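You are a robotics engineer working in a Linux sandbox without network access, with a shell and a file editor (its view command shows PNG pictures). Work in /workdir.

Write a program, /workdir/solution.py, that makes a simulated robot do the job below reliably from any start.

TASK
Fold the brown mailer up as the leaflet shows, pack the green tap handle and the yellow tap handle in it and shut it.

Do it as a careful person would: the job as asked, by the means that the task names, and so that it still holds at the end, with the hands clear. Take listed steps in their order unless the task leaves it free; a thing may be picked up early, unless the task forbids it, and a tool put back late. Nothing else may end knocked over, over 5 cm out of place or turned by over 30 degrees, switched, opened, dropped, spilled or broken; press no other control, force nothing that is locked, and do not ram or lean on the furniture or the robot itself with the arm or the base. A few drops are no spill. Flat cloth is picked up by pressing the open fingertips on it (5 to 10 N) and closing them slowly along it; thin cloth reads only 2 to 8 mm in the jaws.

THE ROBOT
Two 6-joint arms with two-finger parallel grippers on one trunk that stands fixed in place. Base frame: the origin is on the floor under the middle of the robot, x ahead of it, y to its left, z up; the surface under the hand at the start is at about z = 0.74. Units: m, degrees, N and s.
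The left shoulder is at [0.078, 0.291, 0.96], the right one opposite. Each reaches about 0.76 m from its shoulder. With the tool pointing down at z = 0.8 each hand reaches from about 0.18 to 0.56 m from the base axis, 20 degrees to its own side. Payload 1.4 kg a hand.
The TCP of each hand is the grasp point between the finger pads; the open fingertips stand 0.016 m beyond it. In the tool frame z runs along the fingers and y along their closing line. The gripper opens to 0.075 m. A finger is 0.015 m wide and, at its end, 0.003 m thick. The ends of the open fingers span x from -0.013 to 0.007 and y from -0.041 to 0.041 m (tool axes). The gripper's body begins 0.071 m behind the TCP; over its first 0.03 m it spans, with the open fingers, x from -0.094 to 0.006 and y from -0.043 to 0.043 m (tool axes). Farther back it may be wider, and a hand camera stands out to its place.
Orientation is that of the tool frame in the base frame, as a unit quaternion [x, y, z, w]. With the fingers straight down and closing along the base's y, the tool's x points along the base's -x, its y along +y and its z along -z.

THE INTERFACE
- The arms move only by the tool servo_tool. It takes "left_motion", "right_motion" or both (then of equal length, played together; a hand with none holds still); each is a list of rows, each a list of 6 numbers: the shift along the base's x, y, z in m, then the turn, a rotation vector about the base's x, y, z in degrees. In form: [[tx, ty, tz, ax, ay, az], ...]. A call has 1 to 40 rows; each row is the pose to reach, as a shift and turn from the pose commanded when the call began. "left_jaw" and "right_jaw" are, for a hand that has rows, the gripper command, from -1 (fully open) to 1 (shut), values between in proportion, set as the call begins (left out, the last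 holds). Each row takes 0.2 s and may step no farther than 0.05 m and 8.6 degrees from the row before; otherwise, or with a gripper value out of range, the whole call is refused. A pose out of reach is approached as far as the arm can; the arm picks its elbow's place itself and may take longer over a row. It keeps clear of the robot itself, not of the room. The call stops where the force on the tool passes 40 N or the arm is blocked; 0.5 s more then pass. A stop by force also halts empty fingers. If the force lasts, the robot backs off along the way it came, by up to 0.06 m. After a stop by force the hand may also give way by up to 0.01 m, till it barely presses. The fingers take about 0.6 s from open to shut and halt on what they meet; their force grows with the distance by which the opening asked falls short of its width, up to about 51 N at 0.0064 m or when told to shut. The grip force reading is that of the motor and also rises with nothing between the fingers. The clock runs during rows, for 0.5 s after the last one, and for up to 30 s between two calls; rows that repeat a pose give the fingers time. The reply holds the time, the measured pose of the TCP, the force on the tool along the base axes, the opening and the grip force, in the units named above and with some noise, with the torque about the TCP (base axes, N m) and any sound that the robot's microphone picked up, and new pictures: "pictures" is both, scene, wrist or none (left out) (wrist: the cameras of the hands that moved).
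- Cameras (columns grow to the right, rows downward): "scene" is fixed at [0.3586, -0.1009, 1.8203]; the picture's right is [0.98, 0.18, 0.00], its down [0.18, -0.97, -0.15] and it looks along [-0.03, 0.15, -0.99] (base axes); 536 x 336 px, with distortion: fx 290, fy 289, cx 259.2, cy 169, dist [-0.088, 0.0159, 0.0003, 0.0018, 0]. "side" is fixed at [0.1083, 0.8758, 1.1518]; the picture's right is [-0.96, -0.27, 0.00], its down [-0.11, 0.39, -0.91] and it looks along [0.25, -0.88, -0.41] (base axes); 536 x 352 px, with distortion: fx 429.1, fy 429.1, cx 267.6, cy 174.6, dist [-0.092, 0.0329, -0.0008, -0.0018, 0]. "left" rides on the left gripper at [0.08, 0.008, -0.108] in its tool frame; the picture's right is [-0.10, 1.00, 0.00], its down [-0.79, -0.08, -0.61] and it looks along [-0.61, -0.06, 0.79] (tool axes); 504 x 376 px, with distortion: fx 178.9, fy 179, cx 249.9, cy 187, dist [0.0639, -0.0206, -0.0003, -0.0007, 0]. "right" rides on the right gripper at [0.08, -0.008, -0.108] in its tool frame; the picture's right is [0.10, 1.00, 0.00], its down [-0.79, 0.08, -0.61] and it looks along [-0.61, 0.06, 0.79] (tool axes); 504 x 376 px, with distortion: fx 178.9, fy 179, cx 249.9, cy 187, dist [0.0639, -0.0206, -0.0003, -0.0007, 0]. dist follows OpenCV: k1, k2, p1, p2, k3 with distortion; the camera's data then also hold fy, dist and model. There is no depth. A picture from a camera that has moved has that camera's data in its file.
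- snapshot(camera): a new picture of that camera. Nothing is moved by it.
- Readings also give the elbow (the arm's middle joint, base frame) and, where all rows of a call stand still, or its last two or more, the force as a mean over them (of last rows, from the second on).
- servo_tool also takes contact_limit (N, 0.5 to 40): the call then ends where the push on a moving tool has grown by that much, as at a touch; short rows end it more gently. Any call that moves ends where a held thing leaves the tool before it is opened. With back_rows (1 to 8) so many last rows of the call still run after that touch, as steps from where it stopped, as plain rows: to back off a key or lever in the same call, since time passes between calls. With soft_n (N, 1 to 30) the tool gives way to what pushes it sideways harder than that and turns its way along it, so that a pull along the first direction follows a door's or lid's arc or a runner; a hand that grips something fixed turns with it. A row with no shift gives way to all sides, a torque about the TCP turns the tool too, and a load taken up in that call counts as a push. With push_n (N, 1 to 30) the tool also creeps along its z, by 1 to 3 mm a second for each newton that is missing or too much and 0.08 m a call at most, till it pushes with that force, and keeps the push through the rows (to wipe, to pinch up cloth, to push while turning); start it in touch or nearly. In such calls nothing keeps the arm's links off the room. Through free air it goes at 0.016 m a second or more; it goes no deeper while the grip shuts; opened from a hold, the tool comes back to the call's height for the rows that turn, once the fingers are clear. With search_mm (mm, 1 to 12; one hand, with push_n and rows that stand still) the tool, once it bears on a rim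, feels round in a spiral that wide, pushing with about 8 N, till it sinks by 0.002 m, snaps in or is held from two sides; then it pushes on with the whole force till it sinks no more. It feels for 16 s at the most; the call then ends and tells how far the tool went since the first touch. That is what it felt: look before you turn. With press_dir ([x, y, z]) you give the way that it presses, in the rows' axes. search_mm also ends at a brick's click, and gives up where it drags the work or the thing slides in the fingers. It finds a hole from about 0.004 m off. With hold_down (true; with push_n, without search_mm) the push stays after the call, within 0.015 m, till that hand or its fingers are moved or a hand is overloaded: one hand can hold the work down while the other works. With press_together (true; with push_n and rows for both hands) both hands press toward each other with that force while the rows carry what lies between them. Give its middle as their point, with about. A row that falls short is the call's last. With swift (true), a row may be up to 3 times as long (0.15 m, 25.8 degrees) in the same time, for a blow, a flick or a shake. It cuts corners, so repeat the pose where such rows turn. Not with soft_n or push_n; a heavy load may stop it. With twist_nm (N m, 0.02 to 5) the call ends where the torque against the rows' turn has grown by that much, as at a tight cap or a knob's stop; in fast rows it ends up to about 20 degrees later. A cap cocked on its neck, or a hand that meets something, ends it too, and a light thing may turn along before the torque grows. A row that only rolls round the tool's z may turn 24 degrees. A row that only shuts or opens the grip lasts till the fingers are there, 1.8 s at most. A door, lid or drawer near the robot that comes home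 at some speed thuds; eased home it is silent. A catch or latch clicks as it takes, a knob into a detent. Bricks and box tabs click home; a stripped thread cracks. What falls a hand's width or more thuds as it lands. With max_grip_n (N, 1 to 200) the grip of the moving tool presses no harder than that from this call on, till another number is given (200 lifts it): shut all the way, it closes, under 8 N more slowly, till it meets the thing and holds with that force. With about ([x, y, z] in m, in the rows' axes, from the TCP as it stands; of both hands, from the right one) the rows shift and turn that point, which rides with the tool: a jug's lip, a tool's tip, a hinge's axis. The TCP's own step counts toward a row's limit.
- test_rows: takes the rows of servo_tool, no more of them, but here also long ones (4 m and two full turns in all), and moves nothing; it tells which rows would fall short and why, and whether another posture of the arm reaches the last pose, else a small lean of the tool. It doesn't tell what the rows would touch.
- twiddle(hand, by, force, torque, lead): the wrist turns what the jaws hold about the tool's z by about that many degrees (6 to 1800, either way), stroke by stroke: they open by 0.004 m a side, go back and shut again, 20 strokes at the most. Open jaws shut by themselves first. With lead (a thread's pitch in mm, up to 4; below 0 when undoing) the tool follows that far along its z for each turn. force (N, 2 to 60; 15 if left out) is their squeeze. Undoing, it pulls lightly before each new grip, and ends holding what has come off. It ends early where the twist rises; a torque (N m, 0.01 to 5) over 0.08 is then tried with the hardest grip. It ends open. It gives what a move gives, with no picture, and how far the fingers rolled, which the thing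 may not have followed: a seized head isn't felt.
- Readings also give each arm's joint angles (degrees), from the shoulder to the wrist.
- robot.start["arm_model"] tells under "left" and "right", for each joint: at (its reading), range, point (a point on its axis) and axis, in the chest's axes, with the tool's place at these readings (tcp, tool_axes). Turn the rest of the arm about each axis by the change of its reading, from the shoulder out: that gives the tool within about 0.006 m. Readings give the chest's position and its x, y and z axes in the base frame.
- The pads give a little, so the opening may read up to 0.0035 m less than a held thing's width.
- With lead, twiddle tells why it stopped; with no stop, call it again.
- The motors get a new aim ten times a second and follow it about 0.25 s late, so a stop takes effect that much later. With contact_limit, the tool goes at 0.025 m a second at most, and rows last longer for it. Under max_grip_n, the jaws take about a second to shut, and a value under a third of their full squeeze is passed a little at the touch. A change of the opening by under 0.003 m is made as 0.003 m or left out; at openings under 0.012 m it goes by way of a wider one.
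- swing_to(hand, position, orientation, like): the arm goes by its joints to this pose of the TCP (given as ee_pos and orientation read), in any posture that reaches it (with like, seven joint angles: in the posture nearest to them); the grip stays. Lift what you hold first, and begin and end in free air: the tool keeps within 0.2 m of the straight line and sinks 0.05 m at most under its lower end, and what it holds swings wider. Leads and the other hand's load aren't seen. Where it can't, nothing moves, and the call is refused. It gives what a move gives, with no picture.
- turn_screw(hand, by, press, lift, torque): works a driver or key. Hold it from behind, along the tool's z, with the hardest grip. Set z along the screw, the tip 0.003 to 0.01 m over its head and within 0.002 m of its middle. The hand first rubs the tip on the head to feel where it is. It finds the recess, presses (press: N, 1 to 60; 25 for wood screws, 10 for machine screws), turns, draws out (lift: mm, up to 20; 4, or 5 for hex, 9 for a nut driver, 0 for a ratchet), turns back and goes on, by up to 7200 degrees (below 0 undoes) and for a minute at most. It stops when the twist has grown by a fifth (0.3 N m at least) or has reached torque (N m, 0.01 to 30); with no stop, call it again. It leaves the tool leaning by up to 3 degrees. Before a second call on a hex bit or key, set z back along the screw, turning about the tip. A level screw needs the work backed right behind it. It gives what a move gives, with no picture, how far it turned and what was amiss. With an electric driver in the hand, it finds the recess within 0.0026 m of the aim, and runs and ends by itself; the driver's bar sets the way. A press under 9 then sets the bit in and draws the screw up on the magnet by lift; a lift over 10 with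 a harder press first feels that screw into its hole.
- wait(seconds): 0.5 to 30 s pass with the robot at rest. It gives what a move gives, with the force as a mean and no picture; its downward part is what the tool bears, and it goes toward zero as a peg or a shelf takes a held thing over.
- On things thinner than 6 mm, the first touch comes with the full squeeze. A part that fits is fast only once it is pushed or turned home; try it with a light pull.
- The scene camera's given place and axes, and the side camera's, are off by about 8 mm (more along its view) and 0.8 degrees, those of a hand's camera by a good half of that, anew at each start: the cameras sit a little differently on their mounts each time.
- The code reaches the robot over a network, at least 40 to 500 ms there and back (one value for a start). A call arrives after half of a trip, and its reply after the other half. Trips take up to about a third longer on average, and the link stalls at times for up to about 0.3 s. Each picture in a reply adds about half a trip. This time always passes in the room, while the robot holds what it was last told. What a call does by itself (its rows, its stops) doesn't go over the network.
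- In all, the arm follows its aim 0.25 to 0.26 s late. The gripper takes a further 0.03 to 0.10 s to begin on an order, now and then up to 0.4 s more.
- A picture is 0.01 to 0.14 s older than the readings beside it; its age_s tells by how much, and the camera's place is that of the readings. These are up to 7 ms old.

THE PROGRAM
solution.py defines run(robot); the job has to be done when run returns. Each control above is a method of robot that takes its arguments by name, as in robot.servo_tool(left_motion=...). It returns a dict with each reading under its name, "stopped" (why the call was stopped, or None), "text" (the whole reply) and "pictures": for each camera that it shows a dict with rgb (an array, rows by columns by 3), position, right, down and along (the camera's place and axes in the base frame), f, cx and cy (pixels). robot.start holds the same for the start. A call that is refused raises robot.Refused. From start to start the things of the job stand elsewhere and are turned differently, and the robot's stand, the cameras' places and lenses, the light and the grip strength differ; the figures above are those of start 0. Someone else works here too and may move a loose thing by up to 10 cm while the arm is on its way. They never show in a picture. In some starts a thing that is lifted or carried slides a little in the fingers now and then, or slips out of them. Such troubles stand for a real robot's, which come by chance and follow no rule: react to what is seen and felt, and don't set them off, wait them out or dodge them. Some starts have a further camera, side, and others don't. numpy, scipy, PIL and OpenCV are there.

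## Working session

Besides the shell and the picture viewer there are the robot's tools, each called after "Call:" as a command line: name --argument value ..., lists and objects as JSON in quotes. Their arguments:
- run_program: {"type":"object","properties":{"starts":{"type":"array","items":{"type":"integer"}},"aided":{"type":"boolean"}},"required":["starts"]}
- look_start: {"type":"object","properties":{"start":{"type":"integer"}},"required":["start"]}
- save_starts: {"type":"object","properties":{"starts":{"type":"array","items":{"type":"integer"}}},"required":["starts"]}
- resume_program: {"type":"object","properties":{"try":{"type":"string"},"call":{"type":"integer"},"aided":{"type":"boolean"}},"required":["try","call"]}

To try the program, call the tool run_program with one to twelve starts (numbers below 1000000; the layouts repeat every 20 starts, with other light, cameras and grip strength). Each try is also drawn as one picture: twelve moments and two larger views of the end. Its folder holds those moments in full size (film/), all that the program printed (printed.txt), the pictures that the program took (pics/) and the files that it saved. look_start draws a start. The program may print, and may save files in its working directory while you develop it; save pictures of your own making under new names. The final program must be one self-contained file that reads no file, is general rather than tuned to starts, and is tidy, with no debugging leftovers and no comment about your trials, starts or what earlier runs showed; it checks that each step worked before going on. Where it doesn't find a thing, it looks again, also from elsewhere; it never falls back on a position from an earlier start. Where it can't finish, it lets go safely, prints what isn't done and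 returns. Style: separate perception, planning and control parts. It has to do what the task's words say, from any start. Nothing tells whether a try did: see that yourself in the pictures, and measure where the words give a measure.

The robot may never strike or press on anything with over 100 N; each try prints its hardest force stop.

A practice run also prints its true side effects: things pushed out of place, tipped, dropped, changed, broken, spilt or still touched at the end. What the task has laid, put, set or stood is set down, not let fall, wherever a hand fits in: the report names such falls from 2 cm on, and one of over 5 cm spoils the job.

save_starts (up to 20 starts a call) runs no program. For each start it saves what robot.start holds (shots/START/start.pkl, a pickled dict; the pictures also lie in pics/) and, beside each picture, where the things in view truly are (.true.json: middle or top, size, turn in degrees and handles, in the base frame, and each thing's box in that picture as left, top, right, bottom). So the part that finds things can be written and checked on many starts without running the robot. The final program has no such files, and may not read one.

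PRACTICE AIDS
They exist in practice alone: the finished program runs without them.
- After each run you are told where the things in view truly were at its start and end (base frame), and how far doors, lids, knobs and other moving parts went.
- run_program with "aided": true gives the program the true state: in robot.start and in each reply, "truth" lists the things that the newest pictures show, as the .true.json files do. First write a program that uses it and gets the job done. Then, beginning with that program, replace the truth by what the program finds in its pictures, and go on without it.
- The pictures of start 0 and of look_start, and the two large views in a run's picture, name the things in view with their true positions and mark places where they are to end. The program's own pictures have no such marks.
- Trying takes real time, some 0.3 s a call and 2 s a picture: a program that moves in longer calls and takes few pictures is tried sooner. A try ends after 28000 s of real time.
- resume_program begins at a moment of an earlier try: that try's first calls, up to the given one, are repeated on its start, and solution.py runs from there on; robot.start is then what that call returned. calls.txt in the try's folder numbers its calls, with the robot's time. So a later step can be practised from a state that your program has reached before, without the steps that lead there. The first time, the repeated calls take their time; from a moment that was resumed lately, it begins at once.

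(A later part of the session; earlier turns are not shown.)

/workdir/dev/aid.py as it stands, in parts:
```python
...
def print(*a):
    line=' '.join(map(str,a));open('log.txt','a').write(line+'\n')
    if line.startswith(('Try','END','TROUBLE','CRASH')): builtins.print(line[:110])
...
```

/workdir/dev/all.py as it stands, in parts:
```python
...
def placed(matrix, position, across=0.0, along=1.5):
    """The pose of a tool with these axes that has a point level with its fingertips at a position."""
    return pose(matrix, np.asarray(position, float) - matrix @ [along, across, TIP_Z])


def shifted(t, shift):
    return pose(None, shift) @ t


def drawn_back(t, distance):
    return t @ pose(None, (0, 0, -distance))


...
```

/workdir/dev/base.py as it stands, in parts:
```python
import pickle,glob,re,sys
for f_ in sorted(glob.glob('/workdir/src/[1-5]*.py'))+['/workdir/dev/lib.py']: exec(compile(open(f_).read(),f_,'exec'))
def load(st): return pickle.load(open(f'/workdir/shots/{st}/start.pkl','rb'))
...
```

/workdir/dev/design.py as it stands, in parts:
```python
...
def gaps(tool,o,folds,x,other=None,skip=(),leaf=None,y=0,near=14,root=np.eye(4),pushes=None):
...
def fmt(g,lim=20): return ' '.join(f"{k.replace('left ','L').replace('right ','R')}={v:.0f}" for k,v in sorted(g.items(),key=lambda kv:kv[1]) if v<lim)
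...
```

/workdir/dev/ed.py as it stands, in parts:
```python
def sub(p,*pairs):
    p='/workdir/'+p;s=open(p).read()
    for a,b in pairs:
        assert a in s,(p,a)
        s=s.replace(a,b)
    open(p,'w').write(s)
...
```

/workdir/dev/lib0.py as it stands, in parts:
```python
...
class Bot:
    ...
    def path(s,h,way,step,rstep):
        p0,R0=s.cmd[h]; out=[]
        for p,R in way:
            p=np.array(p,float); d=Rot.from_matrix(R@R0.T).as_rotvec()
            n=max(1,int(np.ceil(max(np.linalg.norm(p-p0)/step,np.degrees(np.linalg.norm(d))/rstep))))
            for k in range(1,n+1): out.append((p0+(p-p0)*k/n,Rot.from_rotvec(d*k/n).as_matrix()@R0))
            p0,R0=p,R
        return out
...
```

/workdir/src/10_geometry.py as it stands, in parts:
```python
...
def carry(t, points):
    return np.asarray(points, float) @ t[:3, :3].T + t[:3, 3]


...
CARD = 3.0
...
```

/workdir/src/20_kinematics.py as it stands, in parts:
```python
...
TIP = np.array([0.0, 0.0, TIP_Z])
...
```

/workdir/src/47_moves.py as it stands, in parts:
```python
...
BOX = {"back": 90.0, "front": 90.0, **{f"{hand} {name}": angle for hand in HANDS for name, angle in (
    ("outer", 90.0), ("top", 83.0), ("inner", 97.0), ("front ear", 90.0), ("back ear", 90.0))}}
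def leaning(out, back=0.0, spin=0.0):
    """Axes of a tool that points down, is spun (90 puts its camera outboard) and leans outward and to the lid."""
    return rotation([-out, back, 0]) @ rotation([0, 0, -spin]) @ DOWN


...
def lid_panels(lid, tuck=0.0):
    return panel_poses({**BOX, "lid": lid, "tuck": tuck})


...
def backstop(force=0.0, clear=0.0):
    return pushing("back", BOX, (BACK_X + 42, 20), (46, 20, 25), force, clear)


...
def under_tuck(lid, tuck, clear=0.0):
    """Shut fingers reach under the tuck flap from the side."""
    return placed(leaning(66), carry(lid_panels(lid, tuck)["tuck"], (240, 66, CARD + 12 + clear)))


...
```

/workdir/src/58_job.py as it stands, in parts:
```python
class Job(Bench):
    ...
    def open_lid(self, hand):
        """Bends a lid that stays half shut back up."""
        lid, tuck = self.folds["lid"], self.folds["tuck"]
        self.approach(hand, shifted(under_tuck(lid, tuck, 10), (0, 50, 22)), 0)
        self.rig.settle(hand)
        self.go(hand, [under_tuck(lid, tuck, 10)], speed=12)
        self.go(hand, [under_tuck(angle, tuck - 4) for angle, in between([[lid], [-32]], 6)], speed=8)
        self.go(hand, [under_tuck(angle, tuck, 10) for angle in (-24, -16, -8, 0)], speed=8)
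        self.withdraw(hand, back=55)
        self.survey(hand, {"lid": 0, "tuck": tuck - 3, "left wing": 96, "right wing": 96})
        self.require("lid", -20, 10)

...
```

```bash
cd /workdir; cat > /tmp/e.py <<'E'
import sys;sys.path.insert(0,'/workdir/dev')
from ed import *
M='src/47_moves.py';J='src/58_job.py';B='src/55_bench.py'
sub(M,('''    return placed(leaning(66), carry(lid_panels(lid, tuck)["tuck"], (240, 66, CARD + 12 + clear)))''',
'''    return placed(leaning(65, np.interp(lid, [5, 52], [-40, -20]), 45),
                  carry(lid_panels(lid, tuck)["tuck"], (246, 70, CARD + 6 + clear)))'''))
sub(J,('shifted(under_tuck(lid, tuck, 10), (0, 50, 22))','drawn_back(under_tuck(lid, tuck, 12), 45)'),('[under_tuck(lid, tuck, 10)], speed=12','[under_tuck(lid, tuck, 12)], speed=12'),
('under_tuck(angle, tuck, 10) for angle in (-24','under_tuck(angle, tuck, 12) for angle in (-24'),('[[lid], [-32]]','[[lid], [-28]]'))
E
python3 /tmp/e.py; cd dev; cat > e32.py <<'E'
from design import *
def F(lid,tuck=50): return {**BOX,'lid':lid,'tuck':tuck,'left wing':96,'right wing':96}
other=(backstop().pose,0)
for lid in(52,40,25,10,-10,-28):
  for nm,t in(('in',drawn_back(under_tuck(lid,50,12),45)),('c',under_tuck(lid,50,12)),('u',under_tuck(lid,46))):
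    print(lid,nm,carry(t,TIP).round(),fmt(gaps(t,0,F(lid),362,other=other,near=0,leaf=593),18),end=' | ')
  print()
E
python3 e32.py; cd ..; grep -n "def \|^class " src/30_perception.py src/32_finding.py src/35_calibration.py src/20_kinematics.py | head -70; ./mk.sh "UNTIL=99;TRIES=4;TRACE=('press_ears','fold_wing','lead_tuck_in','shut_lid','open_lid','fold_ears');PEEK=()"
```

```text
52 in [-67. 110. 116.] joint=14 | 52 c [-55.  70.  99.] tuck=-1 lid=15 joint=16 | 52 u [-59.  70. 113.] tuck=-1 joint=16 | 
40 in [-61. 109. 136.] joint=12 | 40 c [-46.  70. 121.] tuck=-1 joint=15 | 40 u [-46.  70. 135.] tuck=-1 joint=16 | 
25 in [-46. 108. 158.] joint=12 | 25 c [-28.  70. 144.] tuck=-1 joint=15 | 25 u [-24.  70. 158.] tuck=-1 joint=17 | 
10 in [-26. 107. 174.] joint=12 | 10 c [ -4.  70. 162.] tuck=-1 joint=17 | 10 u [  3.  70. 175.] tuck=-1 | 
-10 in [ 10. 107. 186.]  | -10 c [ 33.  70. 175.] tuck=3 | -10 u [ 43.  70. 185.] tuck=-1 | 
-28 in [ 45. 107. 187.]  | -28 c [ 68.  70. 176.] tuck=9 | -28 u [ 81.  70. 182.] tuck=-1 | 
src/30_perception.py:5:def ramp(values, low, high):
src/30_perception.py:9:def colour_cast(rgb):
src/30_perception.py:21:def camera_pose(picture):
src/30_perception.py:25:class View:
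src/30_perception.py:28:    def __init__(self, name, picture, cast):
src/30_perception.py:44:    def pixels(self, local):
src/30_perception.py:54:    def project(self, points):
src/30_perception.py:57:    def read(self, image, points):
src/30_perception.py:64:    def hide(self, parts, margin=3):
src/30_perception.py:75:    def slopes(self):
src/30_perception.py:82:    def card(self):
src/30_perception.py:87:def sample(image, pixels):
src/30_perception.py:91:def strongest(response, offsets):
src/30_perception.py:101:def image_normals(view, local, along, outward):
src/30_perception.py:108:def blank_outline(spacing=4.0):
src/30_perception.py:125:def panel_map():
src/30_perception.py:133:def panel_at(points):
src/30_perception.py:143:def find_outline(view, blank_to_camera, reach):
src/30_perception.py:165:def pose_error(t):
src/30_perception.py:170:def align_blank(view, blank_to_camera, reaches=(14, 8, 4, 2, 2)):
src/30_perception.py:174:    def moved(x):
src/30_perception.py:190:def finger_edges(opening):
src/30_perception.py:204:def find_fingers(views, mount):
src/32_finding.py:1:def spread_out(places, points):
src/32_finding.py:8:def match(patterns, guess, spans, steps):
src/32_finding.py:13:    def score(places):
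src/32_finding.py:27:def contrast(inside, outside):
src/32_finding.py:33:def find_blank(view, guess, spans):
src/32_finding.py:40:def find_leaflet(view):
src/32_finding.py:42:    def rim(inset):
src/32_finding.py:52:def handle_colours(view, colour):
src/32_finding.py:60:def handle_pattern():
src/32_finding.py:71:def find_handle(view, colour, near=None, within=160.0):
src/35_calibration.py:1:def fit_arms(arms, sightings, fingers, blank):
src/35_calibration.py:8:    def unpack(x):
src/35_calibration.py:13:    def residuals(x):
src/35_calibration.py:28:def calibrate_arms(arms, views, blank):
src/35_calibration.py:46:def calibrate_fixed(view, blank):
src/35_calibration.py:48:    def camera(x):
src/35_calibration.py:51:    def residuals(x):
src/20_kinematics.py:12:class Chain:
src/20_kinematics.py:15:    def __init__(self, model, chest):
src/20_kinematics.py:23:    def corrected(self, offsets):
src/20_kinematics.py:29:    def joints(self, q):
src/20_kinematics.py:39:    def forward(self, q):
src/20_kinematics.py:42:    def jacobian(self, q, point=(0, 0, 0)):
src/20_kinematics.py:47:    def weight(self, q):
src/20_kinematics.py:55:    def solve(self, target, seed):
src/20_kinematics.py:70:    def reach(self, target, seed, leeway=0.0):
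src/20_kinematics.py:73:        def errors(q):
src/20_kinematics.py:85:    def posture(self, target, seed, leeway=0.0):
src/20_kinematics.py:91:    def margin(self, q):
src/20_kinematics.py:96:def box_points(low, high, spacing=10.0):
src/20_kinematics.py:103:def finger_points(opening):
src/20_kinematics.py:116:def hand_parts(opening):
src/20_kinematics.py:125:def hand_cloud(opening):
src/20_kinematics.py:129:def link_balls(chain, q):
src/20_kinematics.py:141:def arm_parts(chain, q, opening):
src/20_kinematics.py:149:def trunk_distance(points):
src/20_kinematics.py:158:def trunk_gap(chain, q):
```

Call:
run_program --starts '[113,114,115,116,117,118,119,120,121,122,124,127]' --aided true

```text
start 113: the program ran to its end; ended at 1964 s after 1207 calls; force stops 0; side effects: none; picture: runs/082_start113/film.png
truly, at the start (base frame, m): brown mailer middle [0.284, -0.03, 0.741], turned -73.0 degrees; green tap handle middle [0.496, 0.196, 0.749], turned 1.0 degrees; brown mailer inside top [0.288, -0.029, 0.743], turned -73.0 degrees; yellow tap handle middle [0.412, -0.34, 0.749], turned 77.0 degrees; brown mailer right wall top middle [0.334, -0.19, 0.741], turned to -0.0 degrees (shut 90.0, open 0.0); brown mailer right inner wall middle [0.344, -0.222, 0.741], turned to -0.0 degrees (shut 90.0, open 0.0); brown mailer right outer wall middle [0.324, -0.158, 0.741], turned to -0.0 degrees (shut 90.0, open 0.0); brown mailer right front ear middle [0.244, -0.171, 0.741], turned to -0.0 degrees (shut 90.0, open 0.0); brown mailer right back ear middle [0.397, -0.123, 0.741], turned to 0.0 degrees (shut 90.0, open 0.0); brown mailer right lid wing middle [0.473, -0.091, 0.741], turned to 0.0 degrees (shut 90.0, open 0.0); brown mailer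 front wall middle [0.206, -0.055, 0.741], turned to 0.0 degrees (shut 90.0, open 0.0); brown mailer back wall middle [0.362, -0.006, 0.741], turned to -0.0 degrees (shut 90.0, open 0.0); brown mailer lid middle [0.439, 0.019, 0.741], turned to -0.0 degrees (shut 90.0, open 0.0); brown mailer left inner wall middle [0.224, 0.161, 0.741], turned to -0.0 degrees (shut 90.0, open 0.0); brown mailer tuck flap middle [0.512, 0.042, 0.741], turned to -0.0 degrees (shut 90.0, open 0.0); brown mailer left wall top middle [0.234, 0.13, 0.741], turned to -0.0 degrees (shut 90.0, open 0.0)
truly, at the end (base frame, m): brown mailer middle [0.321, 0.001, 0.741], turned -40.0 degrees; green tap handle middle [0.337, 0.016, 0.752], turned -40.0 degrees; brown mailer inside top [0.324, 0.005, 0.743], turned -40.0 degrees; yellow tap handle middle [0.309, -0.012, 0.752], turned 134.0 degrees
truly, parts that move: brown mailer right wall top turns from 90 (shut) to 0 (open) degrees: -0 at the start, -0.1 to 98.6 on the way, 82.1 at the end; brown mailer right inner wall turns from 90 (shut) to 0 (open) degrees: -0 at the start, -0.1 to 111.1 on the way, 97.2 at the end; brown mailer right outer wall turns from 90 (shut) to 0 (open) degrees: -0 at the start, -0.8 to 90.4 on the way, 89.6 at the end; brown mailer right front ear turns from 90 (shut) to 0 (open) degrees: -0 at the start, -8.3 to 169.4 on the way, 89.4 at the end; brown mailer right back ear turns from 90 (shut) to 0 (open) degrees: 0 at the start, -27.9 to 163.3 on the way, 89.5 at the end; brown mailer right lid wing turns from 90 (shut) to 0 (open) degrees: 0 at the start, 0 to 172 on the way, 95.5 at the end; brown mailer front wall turns from 90 (shut) to 0 (open) degrees: 0 at the start, 0 to 139 on the way, 89.7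 at the end; brown mailer back wall turns from 90 (shut) to 0 (open) degrees: -0 at the start, -0 to 147.2 on the way, 90.2 at the end
Try 1 to roll the left wall in: the crease of the left top stands at -0 degrees.
Try 2 to roll the left wall in: the tab of the left wall does not click home.
Try 1 to shut the lid: the crease of the tuck stands at 102 degrees.
Try 2 to shut the lid: the crease of the lid stands at 18 degrees.
Try 3 to shut the lid: the crease of the lid stands at 21 degrees.
Try 4 to shut the lid: the crease of the lid stands at 22 degrees.
TROUBLE 13 shut the lid

start 114: the program ran to its end; ended at 712 s after 374 calls; force stops 0; side effects: none; picture: runs/082_start114/film.png
truly, at the start (base frame, m): brown mailer middle [0.44, -0.005, 0.741], turned -91.0 degrees; green tap handle middle [0.519, 0.356, 0.749], turned -148.0 degrees; brown mailer inside top [0.444, -0.005, 0.743], turned -91.0 degrees; yellow tap handle middle [0.611, -0.375, 0.749], turned 21.0 degrees; brown mailer left front ear middle [0.361, 0.119, 0.741], turned to -0.0 degrees (shut 90.0, open 0.0); brown mailer front wall middle [0.358, -0.003, 0.741], turned to 0.0 degrees (shut 90.0, open 0.0); brown mailer left outer wall middle [0.442, 0.129, 0.741], turned to -0.0 degrees (shut 90.0, open 0.0); brown mailer left wall top middle [0.443, 0.163, 0.741], turned to -0.0 degrees (shut 90.0, open 0.0); brown mailer left inner wall middle [0.443, 0.196, 0.741], turned to -0.0 degrees (shut 90.0, open 0.0); brown mailer right front ear middle [0.357, -0.126, 0.741], turned to -0.0 degrees (shut 90.0, open 0.0); brown mailer right wall top middle [0.437, -0.173, 0.741], turned to -0.0 degrees (shut 90.0, open 0.0); brown mailer right outer wall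 middle [0.437, -0.139, 0.741], turned to -0.0 degrees (shut 90.0, open 0.0); brown mailer right inner wall middle [0.436, -0.206, 0.741], turned to -0.0 degrees (shut 90.0, open 0.0); brown mailer left back ear middle [0.522, 0.116, 0.741], turned to 0.0 degrees (shut 90.0, open 0.0); brown mailer back wall middle [0.522, -0.006, 0.741], turned to -0.0 degrees (shut 90.0, open 0.0); brown mailer right back ear middle [0.518, -0.129, 0.741], turned to 0.0 degrees (shut 90.0, open 0.0)
truly, at the end (base frame, m): brown mailer middle [0.346, 0.025, 0.741], turned -108.0 degrees; green tap handle middle [0.414, 0.413, 0.749], turned -180.0 degrees; brown mailer inside top [0.35, 0.024, 0.743], turned -108.0 degrees; yellow tap handle middle [0.425, -0.411, 0.749], turned 0.0 degrees; brown mailer left inner wall middle [0.408, 0.216, 0.742], turned to -0.0 degrees (shut 90.0, open 0.0); brown mailer left front ear middle [0.311, 0.166, 0.755], turned to 0.2 degrees (shut 90.0, open 0.0); brown mailer left wall top middle [0.398, 0.185, 0.742], turned to -0.0 degrees (shut 90.0, open 0.0); brown mailer right inner wall middle [0.285, -0.166, 0.742], turned to -0.0 degrees (shut 90.0, open 0.0); brown mailer right lid wing middle [0.412, -0.114, 0.836], turned to 25.0 degrees (shut 90.0, open 0.0); brown mailer left outer wall middle [0.388, 0.153, 0.742], turned to 0.3 degrees (shut 90.0, open 0.0); brown mailer right wall top middle [0.295, -0.134, 0.742], turned to 0.0 degrees (shut 90.0, open 0.0)
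truly, parts that move: brown mailer left front ear turns from 90 (shut) to 0 (open) degrees: -0 at the start, -0 to 0.2 on the way, 0.2 at the end; brown mailer front wall turns from 90 (shut) to 0 (open) degrees: 0 at the start, 0 to 38 on the way, 27.8 at the end; brown mailer left outer wall turns from 90 (shut) to 0 (open) degrees: -0 at the start, -0 to 1.2 on the way, 0.3 at the end; brown mailer left wall top turns from 90 (shut) to 0 (open) degrees: -0 at the start, -0 to -0 on the way, -0 at the end; brown mailer left inner wall turns from 90 (shut) to 0 (open) degrees: -0 at the start, -0 to -0 on the way, -0 at the end; brown mailer right front ear turns from 90 (shut) to 0 (open) degrees: -0 at the start, -0 to -0 on the way, 0 at the end; brown mailer right wall top turns from 90 (shut) to 0 (open) degrees: -0 at the start, -0 to 0.1 on the way, 0 at the end; brown mailer right outer wall turns from 90 (shut) to 0 (open) degrees: -0 at the start, -0 to 0.9 on the way, 0.4 at the end
Try 1 to raise the back wall: a move ended early: stopped in row 7 (left hand): the arm was blocked (forearm o
Try 1 to fold its ears in: an arm has no free way to where it has to go.
Try 2 to fold its ears in: an arm has no free way to where it has to go.
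Try 3 to fold its ears in: an arm has no free way to where it has to go.
Try 4 to fold its ears in: an arm has no free way to where it has to go.
TROUBLE 5 fold its ears in

start 115: the program ran to its end; ended at 2306 s after 1058 calls; force stops 0; side effects: none; picture: runs/082_start115/film.png
truly, at the start (base frame, m): brown mailer middle [0.286, 0.115, 0.741], turned -98.0 degrees; green tap handle middle [0.249, 0.39, 0.749], turned 36.0 degrees; brown mailer inside top [0.29, 0.115, 0.743], turned -98.0 degrees; yellow tap handle middle [0.413, -0.214, 0.749], turned 37.0 degrees; brown mailer right outer wall middle [0.266, -0.017, 0.741], turned to -0.0 degrees (shut 90.0, open 0.0); brown mailer right wall top middle [0.261, -0.051, 0.741], turned to -0.0 degrees (shut 90.0, open 0.0); brown mailer right inner wall middle [0.256, -0.083, 0.741], turned to -0.0 degrees (shut 90.0, open 0.0); brown mailer right back ear middle [0.348, -0.018, 0.741], turned to 0.0 degrees (shut 90.0, open 0.0); brown mailer right front ear middle [0.188, 0.006, 0.741], turned to -0.0 degrees (shut 90.0, open 0.0); brown mailer back wall middle [0.367, 0.103, 0.741], turned to -0.0 degrees (shut 90.0, open 0.0); brown mailer front wall middle [0.205, 0.127, 0.741], turned to 0.0 degrees (shut 90.0, open 0.0); brown mailer right lid wing middle [0.43, -0.021, 0.741], turned to 0.0 degrees (shut 90.0, open 0.0); brown mailer left outer wall middle [0.306, 0.248, 0.741], turned to -0.0 degrees (shut 90.0, open 0.0); brown mailer left wall top middle [0.311, 0.281, 0.741], turned to -0.0 degrees (shut 90.0, open 0.0); brown mailer left inner wall middle [0.315, 0.314, 0.741], turned to -0.0 degrees (shut 90.0, open 0.0); brown mailer left back ear middle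 [0.384, 0.225, 0.741], turned to 0.0 degrees (shut 90.0, open 0.0)
truly, at the end (base frame, m): brown mailer middle [0.43, -0.031, 0.741], turned -81.0 degrees; green tap handle middle [0.41, 0.405, 0.749], turned -1.0 degrees; brown mailer inside top [0.434, -0.031, 0.743], turned -81.0 degrees; yellow tap handle middle [0.407, -0.414, 0.749], turned -1.0 degrees; brown mailer right inner wall middle [0.463, -0.23, 0.742], turned to -0.0 degrees (shut 90.0, open 0.0); brown mailer right wall top middle [0.458, -0.197, 0.742], turned to -0.1 degrees (shut 90.0, open 0.0)
truly, parts that move: brown mailer right outer wall turns from 90 (shut) to 0 (open) degrees: -0 at the start, -0 to 0.8 on the way, 0.2 at the end; brown mailer right wall top turns from 90 (shut) to 0 (open) degrees: -0 at the start, -0.2 to -0 on the way, -0.1 at the end; brown mailer right inner wall turns from 90 (shut) to 0 (open) degrees: -0 at the start, -0 to 0.2 on the way, -0 at the end; brown mailer right back ear turns from 90 (shut) to 0 (open) degrees: 0 at the start, -32.1 to 168 on the way, 94.3 at the end; brown mailer right front ear turns from 90 (shut) to 0 (open) degrees: -0 at the start, -6.2 to 169.1 on the way, 94.5 at the end; brown mailer back wall turns from 90 (shut) to 0 (open) degrees: -0 at the start, -0 to 148 on the way, 82.5 at the end; brown mailer front wall turns from 90 (shut) to 0 (open) degrees: 0 at the start, 0 to 138 on the way, 78.5 at the end; brown mailer right lid wing turns from 90 (shut) to 0 (open) degrees: 0 at the start, -0.1 to 48.3 on the way, 21.5 at the end
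Try 1 to square the blank up: the mailer does not follow the fingertips.
Try 1 to roll the left wall in: the tab of the left wall does not click home.
Try 2 to roll the left wall in: the tab of the left wall does not click home.
Try 3 to roll the left wall in: the tab of the left wall does not click home.
Try 4 to roll the left wall in: the tab of the left wall does not click home.
TROUBLE 8 roll the left wall in

start 116: the program ran to its end; ended at 1617 s after 848 calls; force stops 0; side effects: none; picture: runs/082_start116/film.png
truly, at the start (base frame, m): brown mailer middle [0.263, -0.123, 0.741], turned -111.0 degrees; green tap handle middle [0.317, 0.249, 0.749], turned 105.0 degrees; brown mailer inside top [0.267, -0.124, 0.743], turned -111.0 degrees; yellow tap handle middle [0.434, -0.56, 0.749], turned 90.0 degrees; brown mailer left outer wall middle [0.311, 0.002, 0.741], turned to -0.0 degrees (shut 90.0, open 0.0); brown mailer left front ear middle [0.232, 0.02, 0.741], turned to -0.0 degrees (shut 90.0, open 0.0); brown mailer left wall top middle [0.323, 0.034, 0.741], turned to -0.0 degrees (shut 90.0, open 0.0); brown mailer left inner wall middle [0.335, 0.064, 0.741], turned to -0.0 degrees (shut 90.0, open 0.0); brown mailer left back ear middle [0.382, -0.038, 0.741], turned to 0.0 degrees (shut 90.0, open 0.0); brown mailer front wall middle [0.187, -0.093, 0.741], turned to 0.0 degrees (shut 90.0, open 0.0); brown mailer back wall middle [0.339, -0.152, 0.741], turned to -0.0 degrees (shut 90.0, open 0.0); brown mailer left lid wing middle [0.456, -0.075, 0.741], turned to 0.0 degrees (shut 90.0, open 0.0); brown mailer right inner wall middle [0.191, -0.31, 0.741], turned to -0.0 degrees (shut 90.0, open 0.0);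 brown mailer lid middle [0.414, -0.181, 0.741], turned to -0.0 degrees (shut 90.0, open 0.0); brown mailer right front ear middle [0.144, -0.208, 0.741], turned to -0.0 degrees (shut 90.0, open 0.0); brown mailer right wall top middle [0.202, -0.279, 0.741], turned to -0.0 degrees (shut 90.0, open 0.0)
truly, at the end (base frame, m): brown mailer middle [0.434, -0.029, 0.741], turned -79.0 degrees; green tap handle middle [0.407, 0.415, 0.749], turned 1.0 degrees; brown mailer inside top [0.438, -0.028, 0.743], turned -79.0 degrees; yellow tap handle middle [0.412, -0.411, 0.749], turned -180.0 degrees; brown mailer right inner wall middle [0.472, -0.226, 0.742], turned to -0.0 degrees (shut 90.0, open 0.0); brown mailer right wall top middle [0.466, -0.194, 0.742], turned to -0.1 degrees (shut 90.0, open 0.0)
truly, parts that move: brown mailer left outer wall turns from 90 (shut) to 0 (open) degrees: -0 at the start, -0 to 90.5 on the way, 56.3 at the end; brown mailer left front ear turns from 90 (shut) to 0 (open) degrees: -0 at the start, -7.1 to 171.3 on the way, 88.7 at the end; brown mailer left wall top turns from 90 (shut) to 0 (open) degrees: -0 at the start, -0.4 to 78.5 on the way, 44.6 at the end; brown mailer left inner wall turns from 90 (shut) to 0 (open) degrees: -0 at the start, -0.3 to 113.8 on the way, 67 at the end; brown mailer left back ear turns from 90 (shut) to 0 (open) degrees: 0 at the start, -28.5 to 166.7 on the way, 88.7 at the end; brown mailer front wall turns from 90 (shut) to 0 (open) degrees: 0 at the start, 0 to 138.4 on the way, 77.8 at the end; brown mailer back wall turns from 90 (shut) to 0 (open) degrees: -0 at the start, -0 to 147.3 on the way, 81.8 at the end; brown mailer left lid wing turns from 90 (shut) to 0 (open) degrees: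 0 at the start, 0 to 0.3 on the way, 0.1 at the end
Try 1 to roll the left wall in: the crease of the left top stands at 1 degrees.
Try 2 to roll the left wall in: the tab of the left wall does not click home.
Try 3 to roll the left wall in: the tab of the left wall does not click home.
Try 4 to roll the left wall in: the tab of the left wall does not click home.
TROUBLE 8 roll the left wall in

start 117: the program ran to its end; ended at 1266 s after 658 calls; force stops 0; side effects: none; picture: runs/082_start117/film.png
truly, at the start (base frame, m): brown mailer middle [0.306, -0.048, 0.741], turned -103.0 degrees; green tap handle middle [0.482, 0.299, 0.749], turned -139.0 degrees; brown mailer inside top [0.31, -0.049, 0.743], turned -103.0 degrees; yellow tap handle middle [0.392, -0.34, 0.749], turned 125.0 degrees; brown mailer left outer wall middle [0.336, 0.083, 0.741], turned to -0.0 degrees (shut 90.0, open 0.0); brown mailer left wall top middle [0.343, 0.116, 0.741], turned to -0.0 degrees (shut 90.0, open 0.0); brown mailer left inner wall middle [0.351, 0.148, 0.741], turned to -0.0 degrees (shut 90.0, open 0.0); brown mailer left front ear middle [0.255, 0.09, 0.741], turned to -0.0 degrees (shut 90.0, open 0.0); brown mailer left back ear middle [0.412, 0.054, 0.741], turned to 0.0 degrees (shut 90.0, open 0.0); brown mailer right back ear middle [0.357, -0.185, 0.741], turned to 0.0 degrees (shut 90.0, open 0.0); brown mailer right lid wing middle [0.439, -0.195, 0.741], turned to 0.0 degrees (shut 90.0, open 0.0); brown mailer right wall top middle [0.268, -0.211, 0.741], turned to -0.0 degrees (shut 90.0, open 0.0); brown mailer right inner wall middle [0.261, -0.243, 0.741], turned to -0.0 degrees (shut 90.0, open 0.0); brown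 mailer right outer wall middle [0.276, -0.178, 0.741], turned to -0.0 degrees (shut 90.0, open 0.0); brown mailer front wall middle [0.226, -0.029, 0.741], turned to 0.0 degrees (shut 90.0, open 0.0); brown mailer back wall middle [0.386, -0.066, 0.741], turned to -0.0 degrees (shut 90.0, open 0.0)
truly, at the end (base frame, m): brown mailer middle [0.441, -0.01, 0.741], turned -84.0 degrees; green tap handle middle [0.411, 0.417, 0.749], turned -179.0 degrees; brown mailer inside top [0.445, -0.009, 0.743], turned -84.0 degrees; yellow tap handle middle [0.417, -0.408, 0.749], turned -179.0 degrees; brown mailer right inner wall middle [0.462, -0.209, 0.742], turned to 0.0 degrees (shut 90.0, open 0.0); brown mailer left inner wall middle [0.419, 0.19, 0.742], turned to -0.6 degrees (shut 90.0, open 0.0); brown mailer right wall top middle [0.459, -0.177, 0.742], turned to -0.1 degrees (shut 90.0, open 0.0)
truly, parts that move: brown mailer left outer wall turns from 90 (shut) to 0 (open) degrees: -0 at the start, -0 to 1 on the way, 0.6 at the end; brown mailer left wall top turns from 90 (shut) to 0 (open) degrees: -0 at the start, -0.7 to -0 on the way, -0.6 at the end; brown mailer left inner wall turns from 90 (shut) to 0 (open) degrees: -0 at the start, -0.7 to 0.1 on the way, -0.6 at the end; brown mailer left front ear turns from 90 (shut) to 0 (open) degrees: -0 at the start, -0.8 to 169.6 on the way, 91.5 at the end; brown mailer left back ear turns from 90 (shut) to 0 (open) degrees: 0 at the start, -24.9 to 165.8 on the way, 88.1 at the end; brown mailer right back ear turns from 90 (shut) to 0 (open) degrees: 0 at the start, -24.9 to 171.5 on the way, 87.5 at the end; brown mailer right lid wing turns from 90 (shut) to 0 (open) degrees: 0 at the start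, 0 to 49.9 on the way, 22.5 at the end; brown mailer right wall top turns from 90 (shut) to 0 (open) degrees: -0 at the start, -0.1 to -0 on the way, -0.1 at the end
Try 1 to lay the handles aside: the green handle has slipped out of the fingers.
Try 1 to roll the left wall in: the crease of the left top stands at 2 degrees.
Try 2 to roll the left wall in: the crease of the left top stands at -3 degrees.
Try 3 to roll the left wall in: the crease of the left top stands at -3 degrees.
Try 4 to roll the left wall in: the crease of the left top stands at -3 degrees.
TROUBLE 8 roll the left wall in

start 118: the program ran to its end; ended at 2049 s after 1301 calls; force stops 0; side effects: none; picture: runs/082_start118/film.png
truly, at the start (base frame, m): brown mailer middle [0.268, 0.075, 0.741], turned -101.0 degrees; green tap handle middle [0.434, 0.404, 0.749], turned -70.0 degrees; brown mailer inside top [0.272, 0.075, 0.743], turned -101.0 degrees; yellow tap handle middle [0.51, -0.147, 0.749], turned -11.0 degrees; brown mailer left inner wall middle [0.307, 0.272, 0.741], turned to -0.0 degrees (shut 90.0, open 0.0); brown mailer left wall top middle [0.301, 0.24, 0.741], turned to -0.0 degrees (shut 90.0, open 0.0); brown mailer left back ear middle [0.371, 0.18, 0.741], turned to 0.0 degrees (shut 90.0, open 0.0); brown mailer left outer wall middle [0.294, 0.207, 0.741], turned to -0.0 degrees (shut 90.0, open 0.0); brown mailer left lid wing middle [0.45, 0.156, 0.741], turned to 0.0 degrees (shut 90.0, open 0.0); brown mailer left front ear middle [0.213, 0.211, 0.741], turned to -0.0 degrees (shut 90.0, open 0.0); brown mailer back wall middle [0.349, 0.06, 0.741], turned to -0.0 degrees (shut 90.0, open 0.0); brown mailer lid middle [0.428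, 0.044, 0.741], turned to -0.0 degrees (shut 90.0, open 0.0); brown mailer front wall middle [0.188, 0.091, 0.741], turned to 0.0 degrees (shut 90.0, open 0.0); brown mailer tuck flap middle [0.503, 0.029, 0.741], turned to -0.0 degrees (shut 90.0, open 0.0); leaflet middle [0.695, 0.156, 0.873], turned -81.0 degrees; brown mailer right back ear middle [0.324, -0.06, 0.741], turned to 0.0 degrees (shut 90.0, open 0.0)
truly, at the end (base frame, m): brown mailer middle [0.332, 0.023, 0.741], turned -44.0 degrees; green tap handle middle [0.348, 0.04, 0.752], turned -45.0 degrees; brown mailer inside top [0.334, 0.026, 0.743], turned -44.0 degrees; yellow tap handle middle [0.323, 0.009, 0.752], turned 139.0 degrees; brown mailer left lid wing middle [0.276, 0.096, 0.843], turned to 93.4 degrees (shut 90.0, open 0.0)
truly, parts that move: brown mailer left inner wall turns from 90 (shut) to 0 (open) degrees: -0 at the start, -0.8 to 111 on the way, 95.9 at the end; brown mailer left wall top turns from 90 (shut) to 0 (open) degrees: -0 at the start, -0.5 to 98.4 on the way, 83.3 at the end; brown mailer left back ear turns from 90 (shut) to 0 (open) degrees: 0 at the start, -28.5 to 171.8 on the way, 89.4 at the end; brown mailer left outer wall turns from 90 (shut) to 0 (open) degrees: -0 at the start, -0.1 to 90.4 on the way, 89.6 at the end; brown mailer left lid wing turns from 90 (shut) to 0 (open) degrees: 0 at the start, 0 to 172 on the way, 93.4 at the end; brown mailer left front ear turns from 90 (shut) to 0 (open) degrees: -0 at the start, -10.9 to 171 on the way, 89.4 at the end; brown mailer back wall turns from 90 (shut) to 0 (open) degrees: -0 at the start, -0 to 147.4 on the way, 89.8 at the end; brown mailer lid turns from 90 (shut) to 0 (open) degrees: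 -0 at the start, -75.2 to 51 on the way, 18.1 at the end
Try 1 to square the blank up: the mailer does not follow the fingertips.
Try 1 to roll the left wall in: the crease of the left top stands at -1 degrees.
Try 1 to shut the lid: the crease of the tuck stands at 102 degrees.
Try 2 to shut the lid: the crease of the lid stands at 19 degrees.
Try 3 to shut the lid: the crease of the lid stands at 17 degrees.
Try 4 to shut the lid: the crease of the lid stands at 18 degrees.
TROUBLE 13 shut the lid

start 119: the program ran to its end; ended at 1891 s after 1196 calls; force stops 0; side effects: none; picture: runs/082_start119/film.png
truly, at the start (base frame, m): brown mailer middle [0.262, -0.103, 0.741], turned -102.0 degrees; green tap handle middle [0.48, 0.138, 0.749], turned 78.0 degrees; brown mailer inside top [0.266, -0.104, 0.743], turned -102.0 degrees; yellow tap handle middle [0.46, -0.391, 0.749], turned 98.0 degrees; brown mailer right inner wall middle [0.221, -0.3, 0.741], turned to -0.0 degrees (shut 90.0, open 0.0); brown mailer right wall top middle [0.228, -0.268, 0.741], turned to -0.0 degrees (shut 90.0, open 0.0); brown mailer right outer wall middle [0.235, -0.235, 0.741], turned to -0.0 degrees (shut 90.0, open 0.0); brown mailer right back ear middle [0.316, -0.24, 0.741], turned to 0.0 degrees (shut 90.0, open 0.0); brown mailer right front ear middle [0.158, -0.207, 0.741], turned to -0.0 degrees (shut 90.0, open 0.0); brown mailer right lid wing middle [0.398, -0.248, 0.741], turned to 0.0 degrees (shut 90.0, open 0.0); brown mailer left inner wall middle [0.302, 0.093, 0.741], turned to -0.0 degrees (shut 90.0, open 0.0); brown mailer left wall top middle [0.296, 0.061, 0.741], turned to -0.0 degrees (shut 90.0, open 0.0)
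truly, at the end (base frame, m): brown mailer middle [0.351, 0.015, 0.741], turned -25.0 degrees; green tap handle middle [0.358, 0.041, 0.752], turned -26.0 degrees; brown mailer inside top [0.352, 0.019, 0.743], turned -25.0 degrees; yellow tap handle middle [0.347, 0.001, 0.752], turned 153.0 degrees
truly, parts that move: brown mailer right inner wall turns from 90 (shut) to 0 (open) degrees: -0 at the start, -0 to 110.7 on the way, 97.6 at the end; brown mailer right wall top turns from 90 (shut) to 0 (open) degrees: -0 at the start, -0.1 to 98.5 on the way, 81.6 at the end; brown mailer right outer wall turns from 90 (shut) to 0 (open) degrees: -0 at the start, -0.4 to 90.4 on the way, 89.6 at the end; brown mailer right back ear turns from 90 (shut) to 0 (open) degrees: 0 at the start, -27.3 to 164.2 on the way, 89.5 at the end; brown mailer right front ear turns from 90 (shut) to 0 (open) degrees: -0 at the start, -0.6 to 167.9 on the way, 89.5 at the end; brown mailer right lid wing turns from 90 (shut) to 0 (open) degrees: 0 at the start, 0 to 172 on the way, 94.8 at the end; brown mailer left inner wall turns from 90 (shut) to 0 (open) degrees: -0 at the start, -0.6 to 111.1 on the way, 99.4 at the end; brown mailer left wall top turns from 90 (shut) to 0 (open) degrees: -0 at the start, -0.1 to 92.3 on the way, 79.8 at the end
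Try 1 to roll the left wall in: the crease of the back stands at 81 degrees.
Try 1 to shut the lid: the crease of the tuck stands at 103 degrees.
Try 2 to shut the lid: the crease of the lid stands at 24 degrees.
Try 3 to shut the lid: the crease of the lid stands at 22 degrees.
Try 4 to shut the lid: the crease of the lid stands at 23 degrees.
TROUBLE 13 shut the lid

start 120: the program ran to its end; ended at 1955 s after 1081 calls; force stops 0; side effects: none; picture: runs/082_start120/film.png
truly, at the start (base frame, m): brown mailer middle [0.266, 0.028, 0.741], turned -76.0 degrees; green tap handle middle [0.395, 0.402, 0.749], turned 145.0 degrees; brown mailer inside top [0.27, 0.029, 0.743], turned -76.0 degrees; yellow tap handle middle [0.473, -0.235, 0.749], turned -28.0 degrees; brown mailer right outer wall middle [0.3, -0.102, 0.741], turned to -0.0 degrees (shut 90.0, open 0.0); brown mailer left back ear middle [0.314, 0.166, 0.741], turned to 0.0 degrees (shut 90.0, open 0.0); brown mailer left lid wing middle [0.395, 0.179, 0.741], turned to 0.0 degrees (shut 90.0, open 0.0); brown mailer right back ear middle [0.375, -0.071, 0.741], turned to 0.0 degrees (shut 90.0, open 0.0); brown mailer right wall top middle [0.308, -0.135, 0.741], turned to -0.0 degrees (shut 90.0, open 0.0); brown mailer right inner wall middle [0.317, -0.167, 0.741], turned to -0.0 degrees (shut 90.0, open 0.0); brown mailer right front ear middle [0.219, -0.111, 0.741], turned to -0.0 degrees (shut 90.0, open 0.0); brown mailer left outer wall middle [0.233, 0.157, 0.741], turned to -0.0 degrees (shut 90.0, open 0.0); brown mailer left wall top middle [0.225, 0.19, 0.741], turned to -0.0 degrees (shut 90.0, open 0.0); brown mailer back wall middle [0.346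, 0.048, 0.741], turned to -0.0 degrees (shut 90.0, open 0.0); brown mailer left inner wall middle [0.216, 0.222, 0.741], turned to -0.0 degrees (shut 90.0, open 0.0); brown mailer right lid wing middle [0.452, -0.042, 0.741], turned to 0.0 degrees (shut 90.0, open 0.0)
truly, at the end (base frame, m): brown mailer middle [0.371, -0.007, 0.741], turned -91.0 degrees; green tap handle middle [0.392, -0.009, 0.752], turned 88.0 degrees; brown mailer inside top [0.375, -0.007, 0.743], turned -91.0 degrees; yellow tap handle middle [0.355, -0.006, 0.752], turned 91.0 degrees
truly, parts that move: brown mailer right outer wall turns from 90 (shut) to 0 (open) degrees: -0 at the start, -0.1 to 90.4 on the way, 89.6 at the end; brown mailer left back ear turns from 90 (shut) to 0 (open) degrees: 0 at the start, -26.6 to 171 on the way, 89.5 at the end; brown mailer left lid wing turns from 90 (shut) to 0 (open) degrees: 0 at the start, 0 to 172 on the way, 97.9 at the end; brown mailer right back ear turns from 90 (shut) to 0 (open) degrees: 0 at the start, -27.9 to 167.2 on the way, 89.5 at the end; brown mailer right wall top turns from 90 (shut) to 0 (open) degrees: -0 at the start, -0.1 to 98.4 on the way, 81.2 at the end; brown mailer right inner wall turns from 90 (shut) to 0 (open) degrees: -0 at the start, -0.1 to 110.8 on the way, 98.1 at the end; brown mailer right front ear turns from 90 (shut) to 0 (open) degrees: -0 at the start, -14 to 164.5 on the way, 89.5 at the end; brown mailer left outer wall turns from 90 (shut) to 0 (open) degrees: -0 at the start, -0.1 to 90.5 on the way, 89.6 at the end
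Try 1 to fold the tuck flap: the left fingers did not get hold of the tuck flap.
END t 1955.0

start 121: the program ran to its end; ended at 1995 s after 1217 calls; force stops 0; side effects: none; picture: runs/082_start121/film.png
truly, at the start (base frame, m): brown mailer middle [0.283, -0.032, 0.741], turned -88.0 degrees; green tap handle middle [0.378, 0.335, 0.749], turned -87.0 degrees; brown mailer inside top [0.287, -0.032, 0.743], turned -88.0 degrees; yellow tap handle middle [0.343, -0.287, 0.749], turned -179.0 degrees; brown mailer right back ear middle [0.367, -0.152, 0.741], turned to 0.0 degrees (shut 90.0, open 0.0); brown mailer right outer wall middle [0.287, -0.166, 0.741], turned to -0.0 degrees (shut 90.0, open 0.0); brown mailer right wall top middle [0.288, -0.2, 0.741], turned to -0.0 degrees (shut 90.0, open 0.0); brown mailer right lid wing middle [0.449, -0.142, 0.741], turned to 0.0 degrees (shut 90.0, open 0.0); brown mailer right inner wall middle [0.289, -0.232, 0.741], turned to -0.0 degrees (shut 90.0, open 0.0); brown mailer back wall middle [0.365, -0.029, 0.741], turned to -0.0 degrees (shut 90.0, open 0.0); brown mailer right front ear middle [0.206, -0.156, 0.741], turned to -0.0 degrees (shut 90.0, open 0.0); brown mailer lid middle [0.446, -0.027, 0.741], turned to -0.0 degrees (shut 90.0, open 0.0); brown mailer front wall middle [0.202, -0.034, 0.741], turned to 0.0 degrees (shut 90.0, open 0.0); brown mailer tuck flap middle [0.522, -0.025, 0.741], turned to -0.0 degrees (shut 90.0, open 0.0); brown mailer left back ear middle [0.36, 0.093, 0.741], turned to 0.0 degrees (shut 90.0, open 0.0); brown mailer left lid wing middle [0.442, 0.087, 0.741], turned to 0.0 degrees (shut 90.0, open 0.0)
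truly, at the end (base frame, m): brown mailer middle [0.373, 0.009, 0.741], turned -86.0 degrees; green tap handle middle [0.393, 0.012, 0.752], turned -86.0 degrees; brown mailer inside top [0.377, 0.009, 0.743], turned -86.0 degrees; yellow tap handle middle [0.355, 0.009, 0.752], turned -88.0 degrees; brown mailer right lid wing middle [0.428, -0.102, 0.853], turned to 15.2 degrees (shut 90.0, open 0.0)
truly, parts that move: brown mailer right back ear turns from 90 (shut) to 0 (open) degrees: 0 at the start, -20.4 to 162.3 on the way, 89.5 at the end; brown mailer right outer wall turns from 90 (shut) to 0 (open) degrees: -0 at the start, -0.3 to 90.4 on the way, 89.6 at the end; brown mailer right wall top turns from 90 (shut) to 0 (open) degrees: -0 at the start, -0.1 to 98.4 on the way, 83.1 at the end; brown mailer right lid wing turns from 90 (shut) to 0 (open) degrees: 0 at the start, 0 to 66.4 on the way, 15.2 at the end; brown mailer right inner wall turns from 90 (shut) to 0 (open) degrees: -0 at the start, -0 to 109.8 on the way, 96.1 at the end; brown mailer back wall turns from 90 (shut) to 0 (open) degrees: -0 at the start, -0 to 144 on the way, 90.8 at the end; brown mailer right front ear turns from 90 (shut) to 0 (open) degrees: -0 at the start, -9.4 to 166 on the way, 89.5 at the end; brown mailer lid turns from 90 (shut) to 0 (open) degrees: -0 at the start, -69 to 8.2 on the way, -5.1 at the end
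Try 1 to roll the left wall in: the crease of the left top stands at 0 degrees.
Try 1 to fold the wings: the right fingers did not get hold of a folded wing.
Try 2 to fold the wings: the right fingers did not get hold of a folded wing.
Try 3 to fold the wings: the right fingers did not get hold of a folded wing.
Try 4 to fold the wings: the right fingers did not get hold of a folded wing.
TROUBLE 12 fold the wings

start 122: the program ran to its end; ended at 2050 s after 1246 calls; force stops 0; side effects: none; picture: runs/082_start122/film.png
truly, at the start (base frame, m): brown mailer middle [0.292, 0.077, 0.741], turned -116.0 degrees; green tap handle middle [0.539, 0.387, 0.749], turned -50.0 degrees; brown mailer inside top [0.295, 0.075, 0.743], turned -116.0 degrees; yellow tap handle middle [0.473, -0.218, 0.749], turned -40.0 degrees; brown mailer right inner wall middle [0.205, -0.104, 0.741], turned to -0.0 degrees (shut 90.0, open 0.0); brown mailer left inner wall middle [0.378, 0.258, 0.741], turned to -0.0 degrees (shut 90.0, open 0.0); brown mailer right lid wing middle [0.389, -0.096, 0.741], turned to 0.0 degrees (shut 90.0, open 0.0); brown mailer left front ear middle [0.272, 0.222, 0.741], turned to -0.0 degrees (shut 90.0, open 0.0); brown mailer right wall top middle [0.219, -0.074, 0.741], turned to -0.0 degrees (shut 90.0, open 0.0); brown mailer right back ear middle [0.311, -0.068, 0.741], turned to 0.0 degrees (shut 90.0, open 0.0); brown mailer left wall top middle [0.364, 0.228, 0.741], turned to -0.0 degrees (shut 90.0, open 0.0); brown mailer right outer wall middle [0.234, -0.044, 0.741], turned to -0.0 degrees (shut 90.0, open 0.0); brown mailer left outer wall middle [0.349, 0.198, 0.741], turned to -0.0 degrees (shut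 90.0, open 0.0)
truly, at the end (base frame, m): brown mailer middle [0.33, 0.018, 0.741], turned -30.0 degrees; green tap handle middle [0.342, 0.036, 0.752], turned -31.0 degrees; brown mailer inside top [0.332, 0.022, 0.743], turned -30.0 degrees; yellow tap handle middle [0.321, 0.003, 0.752], turned 145.0 degrees
truly, parts that move: brown mailer right inner wall turns from 90 (shut) to 0 (open) degrees: -0 at the start, -0 to 110 on the way, 96.6 at the end; brown mailer left inner wall turns from 90 (shut) to 0 (open) degrees: -0 at the start, -0.4 to 111 on the way, 95.7 at the end; brown mailer right lid wing turns from 90 (shut) to 0 (open) degrees: 0 at the start, 0 to 172 on the way, 95.5 at the end; brown mailer left front ear turns from 90 (shut) to 0 (open) degrees: -0 at the start, -8.2 to 170.4 on the way, 89.4 at the end; brown mailer right wall top turns from 90 (shut) to 0 (open) degrees: -0 at the start, -0 to 98.6 on the way, 82.7 at the end; brown mailer right back ear turns from 90 (shut) to 0 (open) degrees: 0 at the start, -23.2 to 162 on the way, 89.4 at the end; brown mailer left wall top turns from 90 (shut) to 0 (open) degrees: -0 at the start, -0.5 to 94.1 on the way, 83.6 at the end; brown mailer right outer wall turns from 90 (shut) to 0 (open) degrees: -0 at the start, -0 to 90.4 on the way, 89.6 at the end
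Try 1 to roll the left wall in: the crease of the left top stands at -2 degrees.
Try 2 to roll the left wall in: the crease of the back stands at 79 degrees.
Try 1 to shut the lid: the crease of the tuck stands at 102 degrees.
Try 2 to shut the lid: the crease of the lid stands at 17 degrees.
Try 3 to shut the lid: the crease of the lid stands at 19 degrees.
Try 4 to shut the lid: the crease of the lid stands at 20 degrees.
TROUBLE 13 shut the lid

start 124: the program ran to its end; ended at 1802 s after 1051 calls; force stops 0; side effects: none; picture: runs/082_start124/film.png
truly, at the start (base frame, m): brown mailer middle [0.332, 0.04, 0.741], turned -73.0 degrees; green tap handle middle [0.463, 0.34, 0.749], turned 37.0 degrees; brown mailer inside top [0.336, 0.041, 0.743], turned -73.0 degrees; yellow tap handle middle [0.452, -0.186, 0.749], turned 13.0 degrees; brown mailer left inner wall middle [0.273, 0.232, 0.741], turned to -0.0 degrees (shut 90.0, open 0.0); brown mailer right inner wall middle [0.39, -0.152, 0.741], turned to -0.0 degrees (shut 90.0, open 0.0); brown mailer left wall top middle [0.283, 0.2, 0.741], turned to -0.0 degrees (shut 90.0, open 0.0); brown mailer right wall top middle [0.381, -0.121, 0.741], turned to -0.0 degrees (shut 90.0, open 0.0); brown mailer left outer wall middle [0.293, 0.168, 0.741], turned to -0.0 degrees (shut 90.0, open 0.0); brown mailer left back ear middle [0.373, 0.181, 0.741], turned to 0.0 degrees (shut 90.0, open 0.0); brown mailer right front ear middle [0.291, -0.101, 0.741], turned to -0.0 degrees (shut 90.0, open 0.0)
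truly, at the end (base frame, m): brown mailer middle [0.351, -0.001, 0.741], turned -86.0 degrees; green tap handle middle [0.37, 0.003, 0.752], turned -87.0 degrees; brown mailer inside top [0.355, 0.0, 0.743], turned -86.0 degrees; yellow tap handle middle [0.333, -0.003, 0.752], turned 97.0 degrees
truly, parts that move: brown mailer left inner wall turns from 90 (shut) to 0 (open) degrees: -0 at the start, -0 to 110.7 on the way, 96.5 at the end; brown mailer right inner wall turns from 90 (shut) to 0 (open) degrees: -0 at the start, -0.1 to 110.9 on the way, 95.7 at the end; brown mailer left wall top turns from 90 (shut) to 0 (open) degrees: -0 at the start, -0.1 to 98.2 on the way, 82.8 at the end; brown mailer right wall top turns from 90 (shut) to 0 (open) degrees: -0 at the start, -0.1 to 98.5 on the way, 83.5 at the end; brown mailer left outer wall turns from 90 (shut) to 0 (open) degrees: -0 at the start, -0.1 to 90.4 on the way, 89.6 at the end; brown mailer left back ear turns from 90 (shut) to 0 (open) degrees: 0 at the start, -27.9 to 163.2 on the way, 89.5 at the end; brown mailer right front ear turns from 90 (shut) to 0 (open) degrees: -0 at the start, -8.6 to 169.1 on the way, 89.4 at the end; brown mailer left lid wing turns from 90 (shut) to 0 (open) degrees: 0 at the start, 0 to 172 on the way, 97.1 at the end
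Try 1 to roll the left wall in: the crease of the back stands at 82 degrees.
END t 1802.4

start 127: the program ran to its end; ended at 2020 s after 1230 calls; force stops 0; side effects: none; picture: runs/082_start127/film.png
truly, at the start (base frame, m): brown mailer middle [0.278, 0.008, 0.741], turned -64.0 degrees; green tap handle middle [0.486, 0.276, 0.749], turned -171.0 degrees; brown mailer inside top [0.282, 0.01, 0.743], turned -64.0 degrees; yellow tap handle middle [0.276, -0.399, 0.749], turned 7.0 degrees; brown mailer back wall middle [0.352, 0.043, 0.741], turned to -0.0 degrees (shut 90.0, open 0.0); brown mailer left back ear middle [0.298, 0.153, 0.741], turned to 0.0 degrees (shut 90.0, open 0.0); brown mailer lid middle [0.425, 0.078, 0.741], turned to -0.0 degrees (shut 90.0, open 0.0); brown mailer left lid wing middle [0.375, 0.181, 0.741], turned to 0.0 degrees (shut 90.0, open 0.0); brown mailer left outer wall middle [0.22, 0.129, 0.741], turned to -0.0 degrees (shut 90.0, open 0.0); brown mailer right inner wall middle [0.365, -0.173, 0.741], turned to -0.0 degrees (shut 90.0, open 0.0); brown mailer left wall top middle [0.206, 0.159, 0.741], turned to -0.0 degrees (shut 90.0, open 0.0); brown mailer right wall top middle [0.351, -0.143, 0.741], turned to -0.0 degrees (shut 90.0, open 0.0); brown mailer right outer wall middle [0.336, -0.113, 0.741], turned to -0.0 degrees (shut 90.0, open 0.0); brown mailer right front ear middle [0.259, -0.137, 0.741], turned to -0.0 degrees (shut 90.0, open 0.0); brown mailer front wall middle [0.205, -0.028, 0.741], turned to 0.0 degrees (shut 90.0, open 0.0); brown mailer left inner wall middle [0.191, 0.189, 0.741], turned to -0.0 degrees (shut 90.0, open 0.0)
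truly, at the end (base frame, m): brown mailer middle [0.343, -0.011, 0.741], turned -36.0 degrees; green tap handle middle [0.355, 0.004, 0.752], turned 142.0 degrees; brown mailer inside top [0.346, -0.008, 0.743], turned -36.0 degrees; yellow tap handle middle [0.333, -0.026, 0.752], turned 144.0 degrees
truly, parts that move: brown mailer back wall turns from 90 (shut) to 0 (open) degrees: -0 at the start, -0 to 145.9 on the way, 90.3 at the end; brown mailer left back ear turns from 90 (shut) to 0 (open) degrees: 0 at the start, -25.8 to 170.2 on the way, 89.5 at the end; brown mailer lid turns from 90 (shut) to 0 (open) degrees: -0 at the start, -72.5 to 51.6 on the way, 20.1 at the end; brown mailer left lid wing turns from 90 (shut) to 0 (open) degrees: 0 at the start, 0 to 172 on the way, 95.4 at the end; brown mailer left outer wall turns from 90 (shut) to 0 (open) degrees: -0 at the start, -0.1 to 90.4 on the way, 89.6 at the end; brown mailer right inner wall turns from 90 (shut) to 0 (open) degrees: -0 at the start, -0.1 to 111.7 on the way, 97.3 at the end; brown mailer left wall top turns from 90 (shut) to 0 (open) degrees: -0 at the start, -0.5 to 98.4 on the way, 83 at the end; brown mailer right wall top turns from 90 (shut) to 0 (open) degrees: -0 at the start, -0.1 to 99.4 on the way, 81.9 at the end
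Try 1 to lay the handles aside: the right fingers did not get hold of the yellow handle.
Try 2 to lay the handles aside: the yellow handle is nowhere to be seen.
Try 1 to roll the left wall in: the crease of the left top stands at 1 degrees.
Try 2 to roll the left wall in: the crease of the back stands at 82 degrees.
Try 1 to shut the lid: the crease of the tuck stands at 102 degrees.
Try 2 to shut the lid: the crease of the lid stands at 11 degrees.
Try 3 to shut the lid: the crease of the lid stands at 18 degrees.
Try 4 to shut the lid: the crease of the lid stands at 21 degrees.
TROUBLE 13 shut the lid
```

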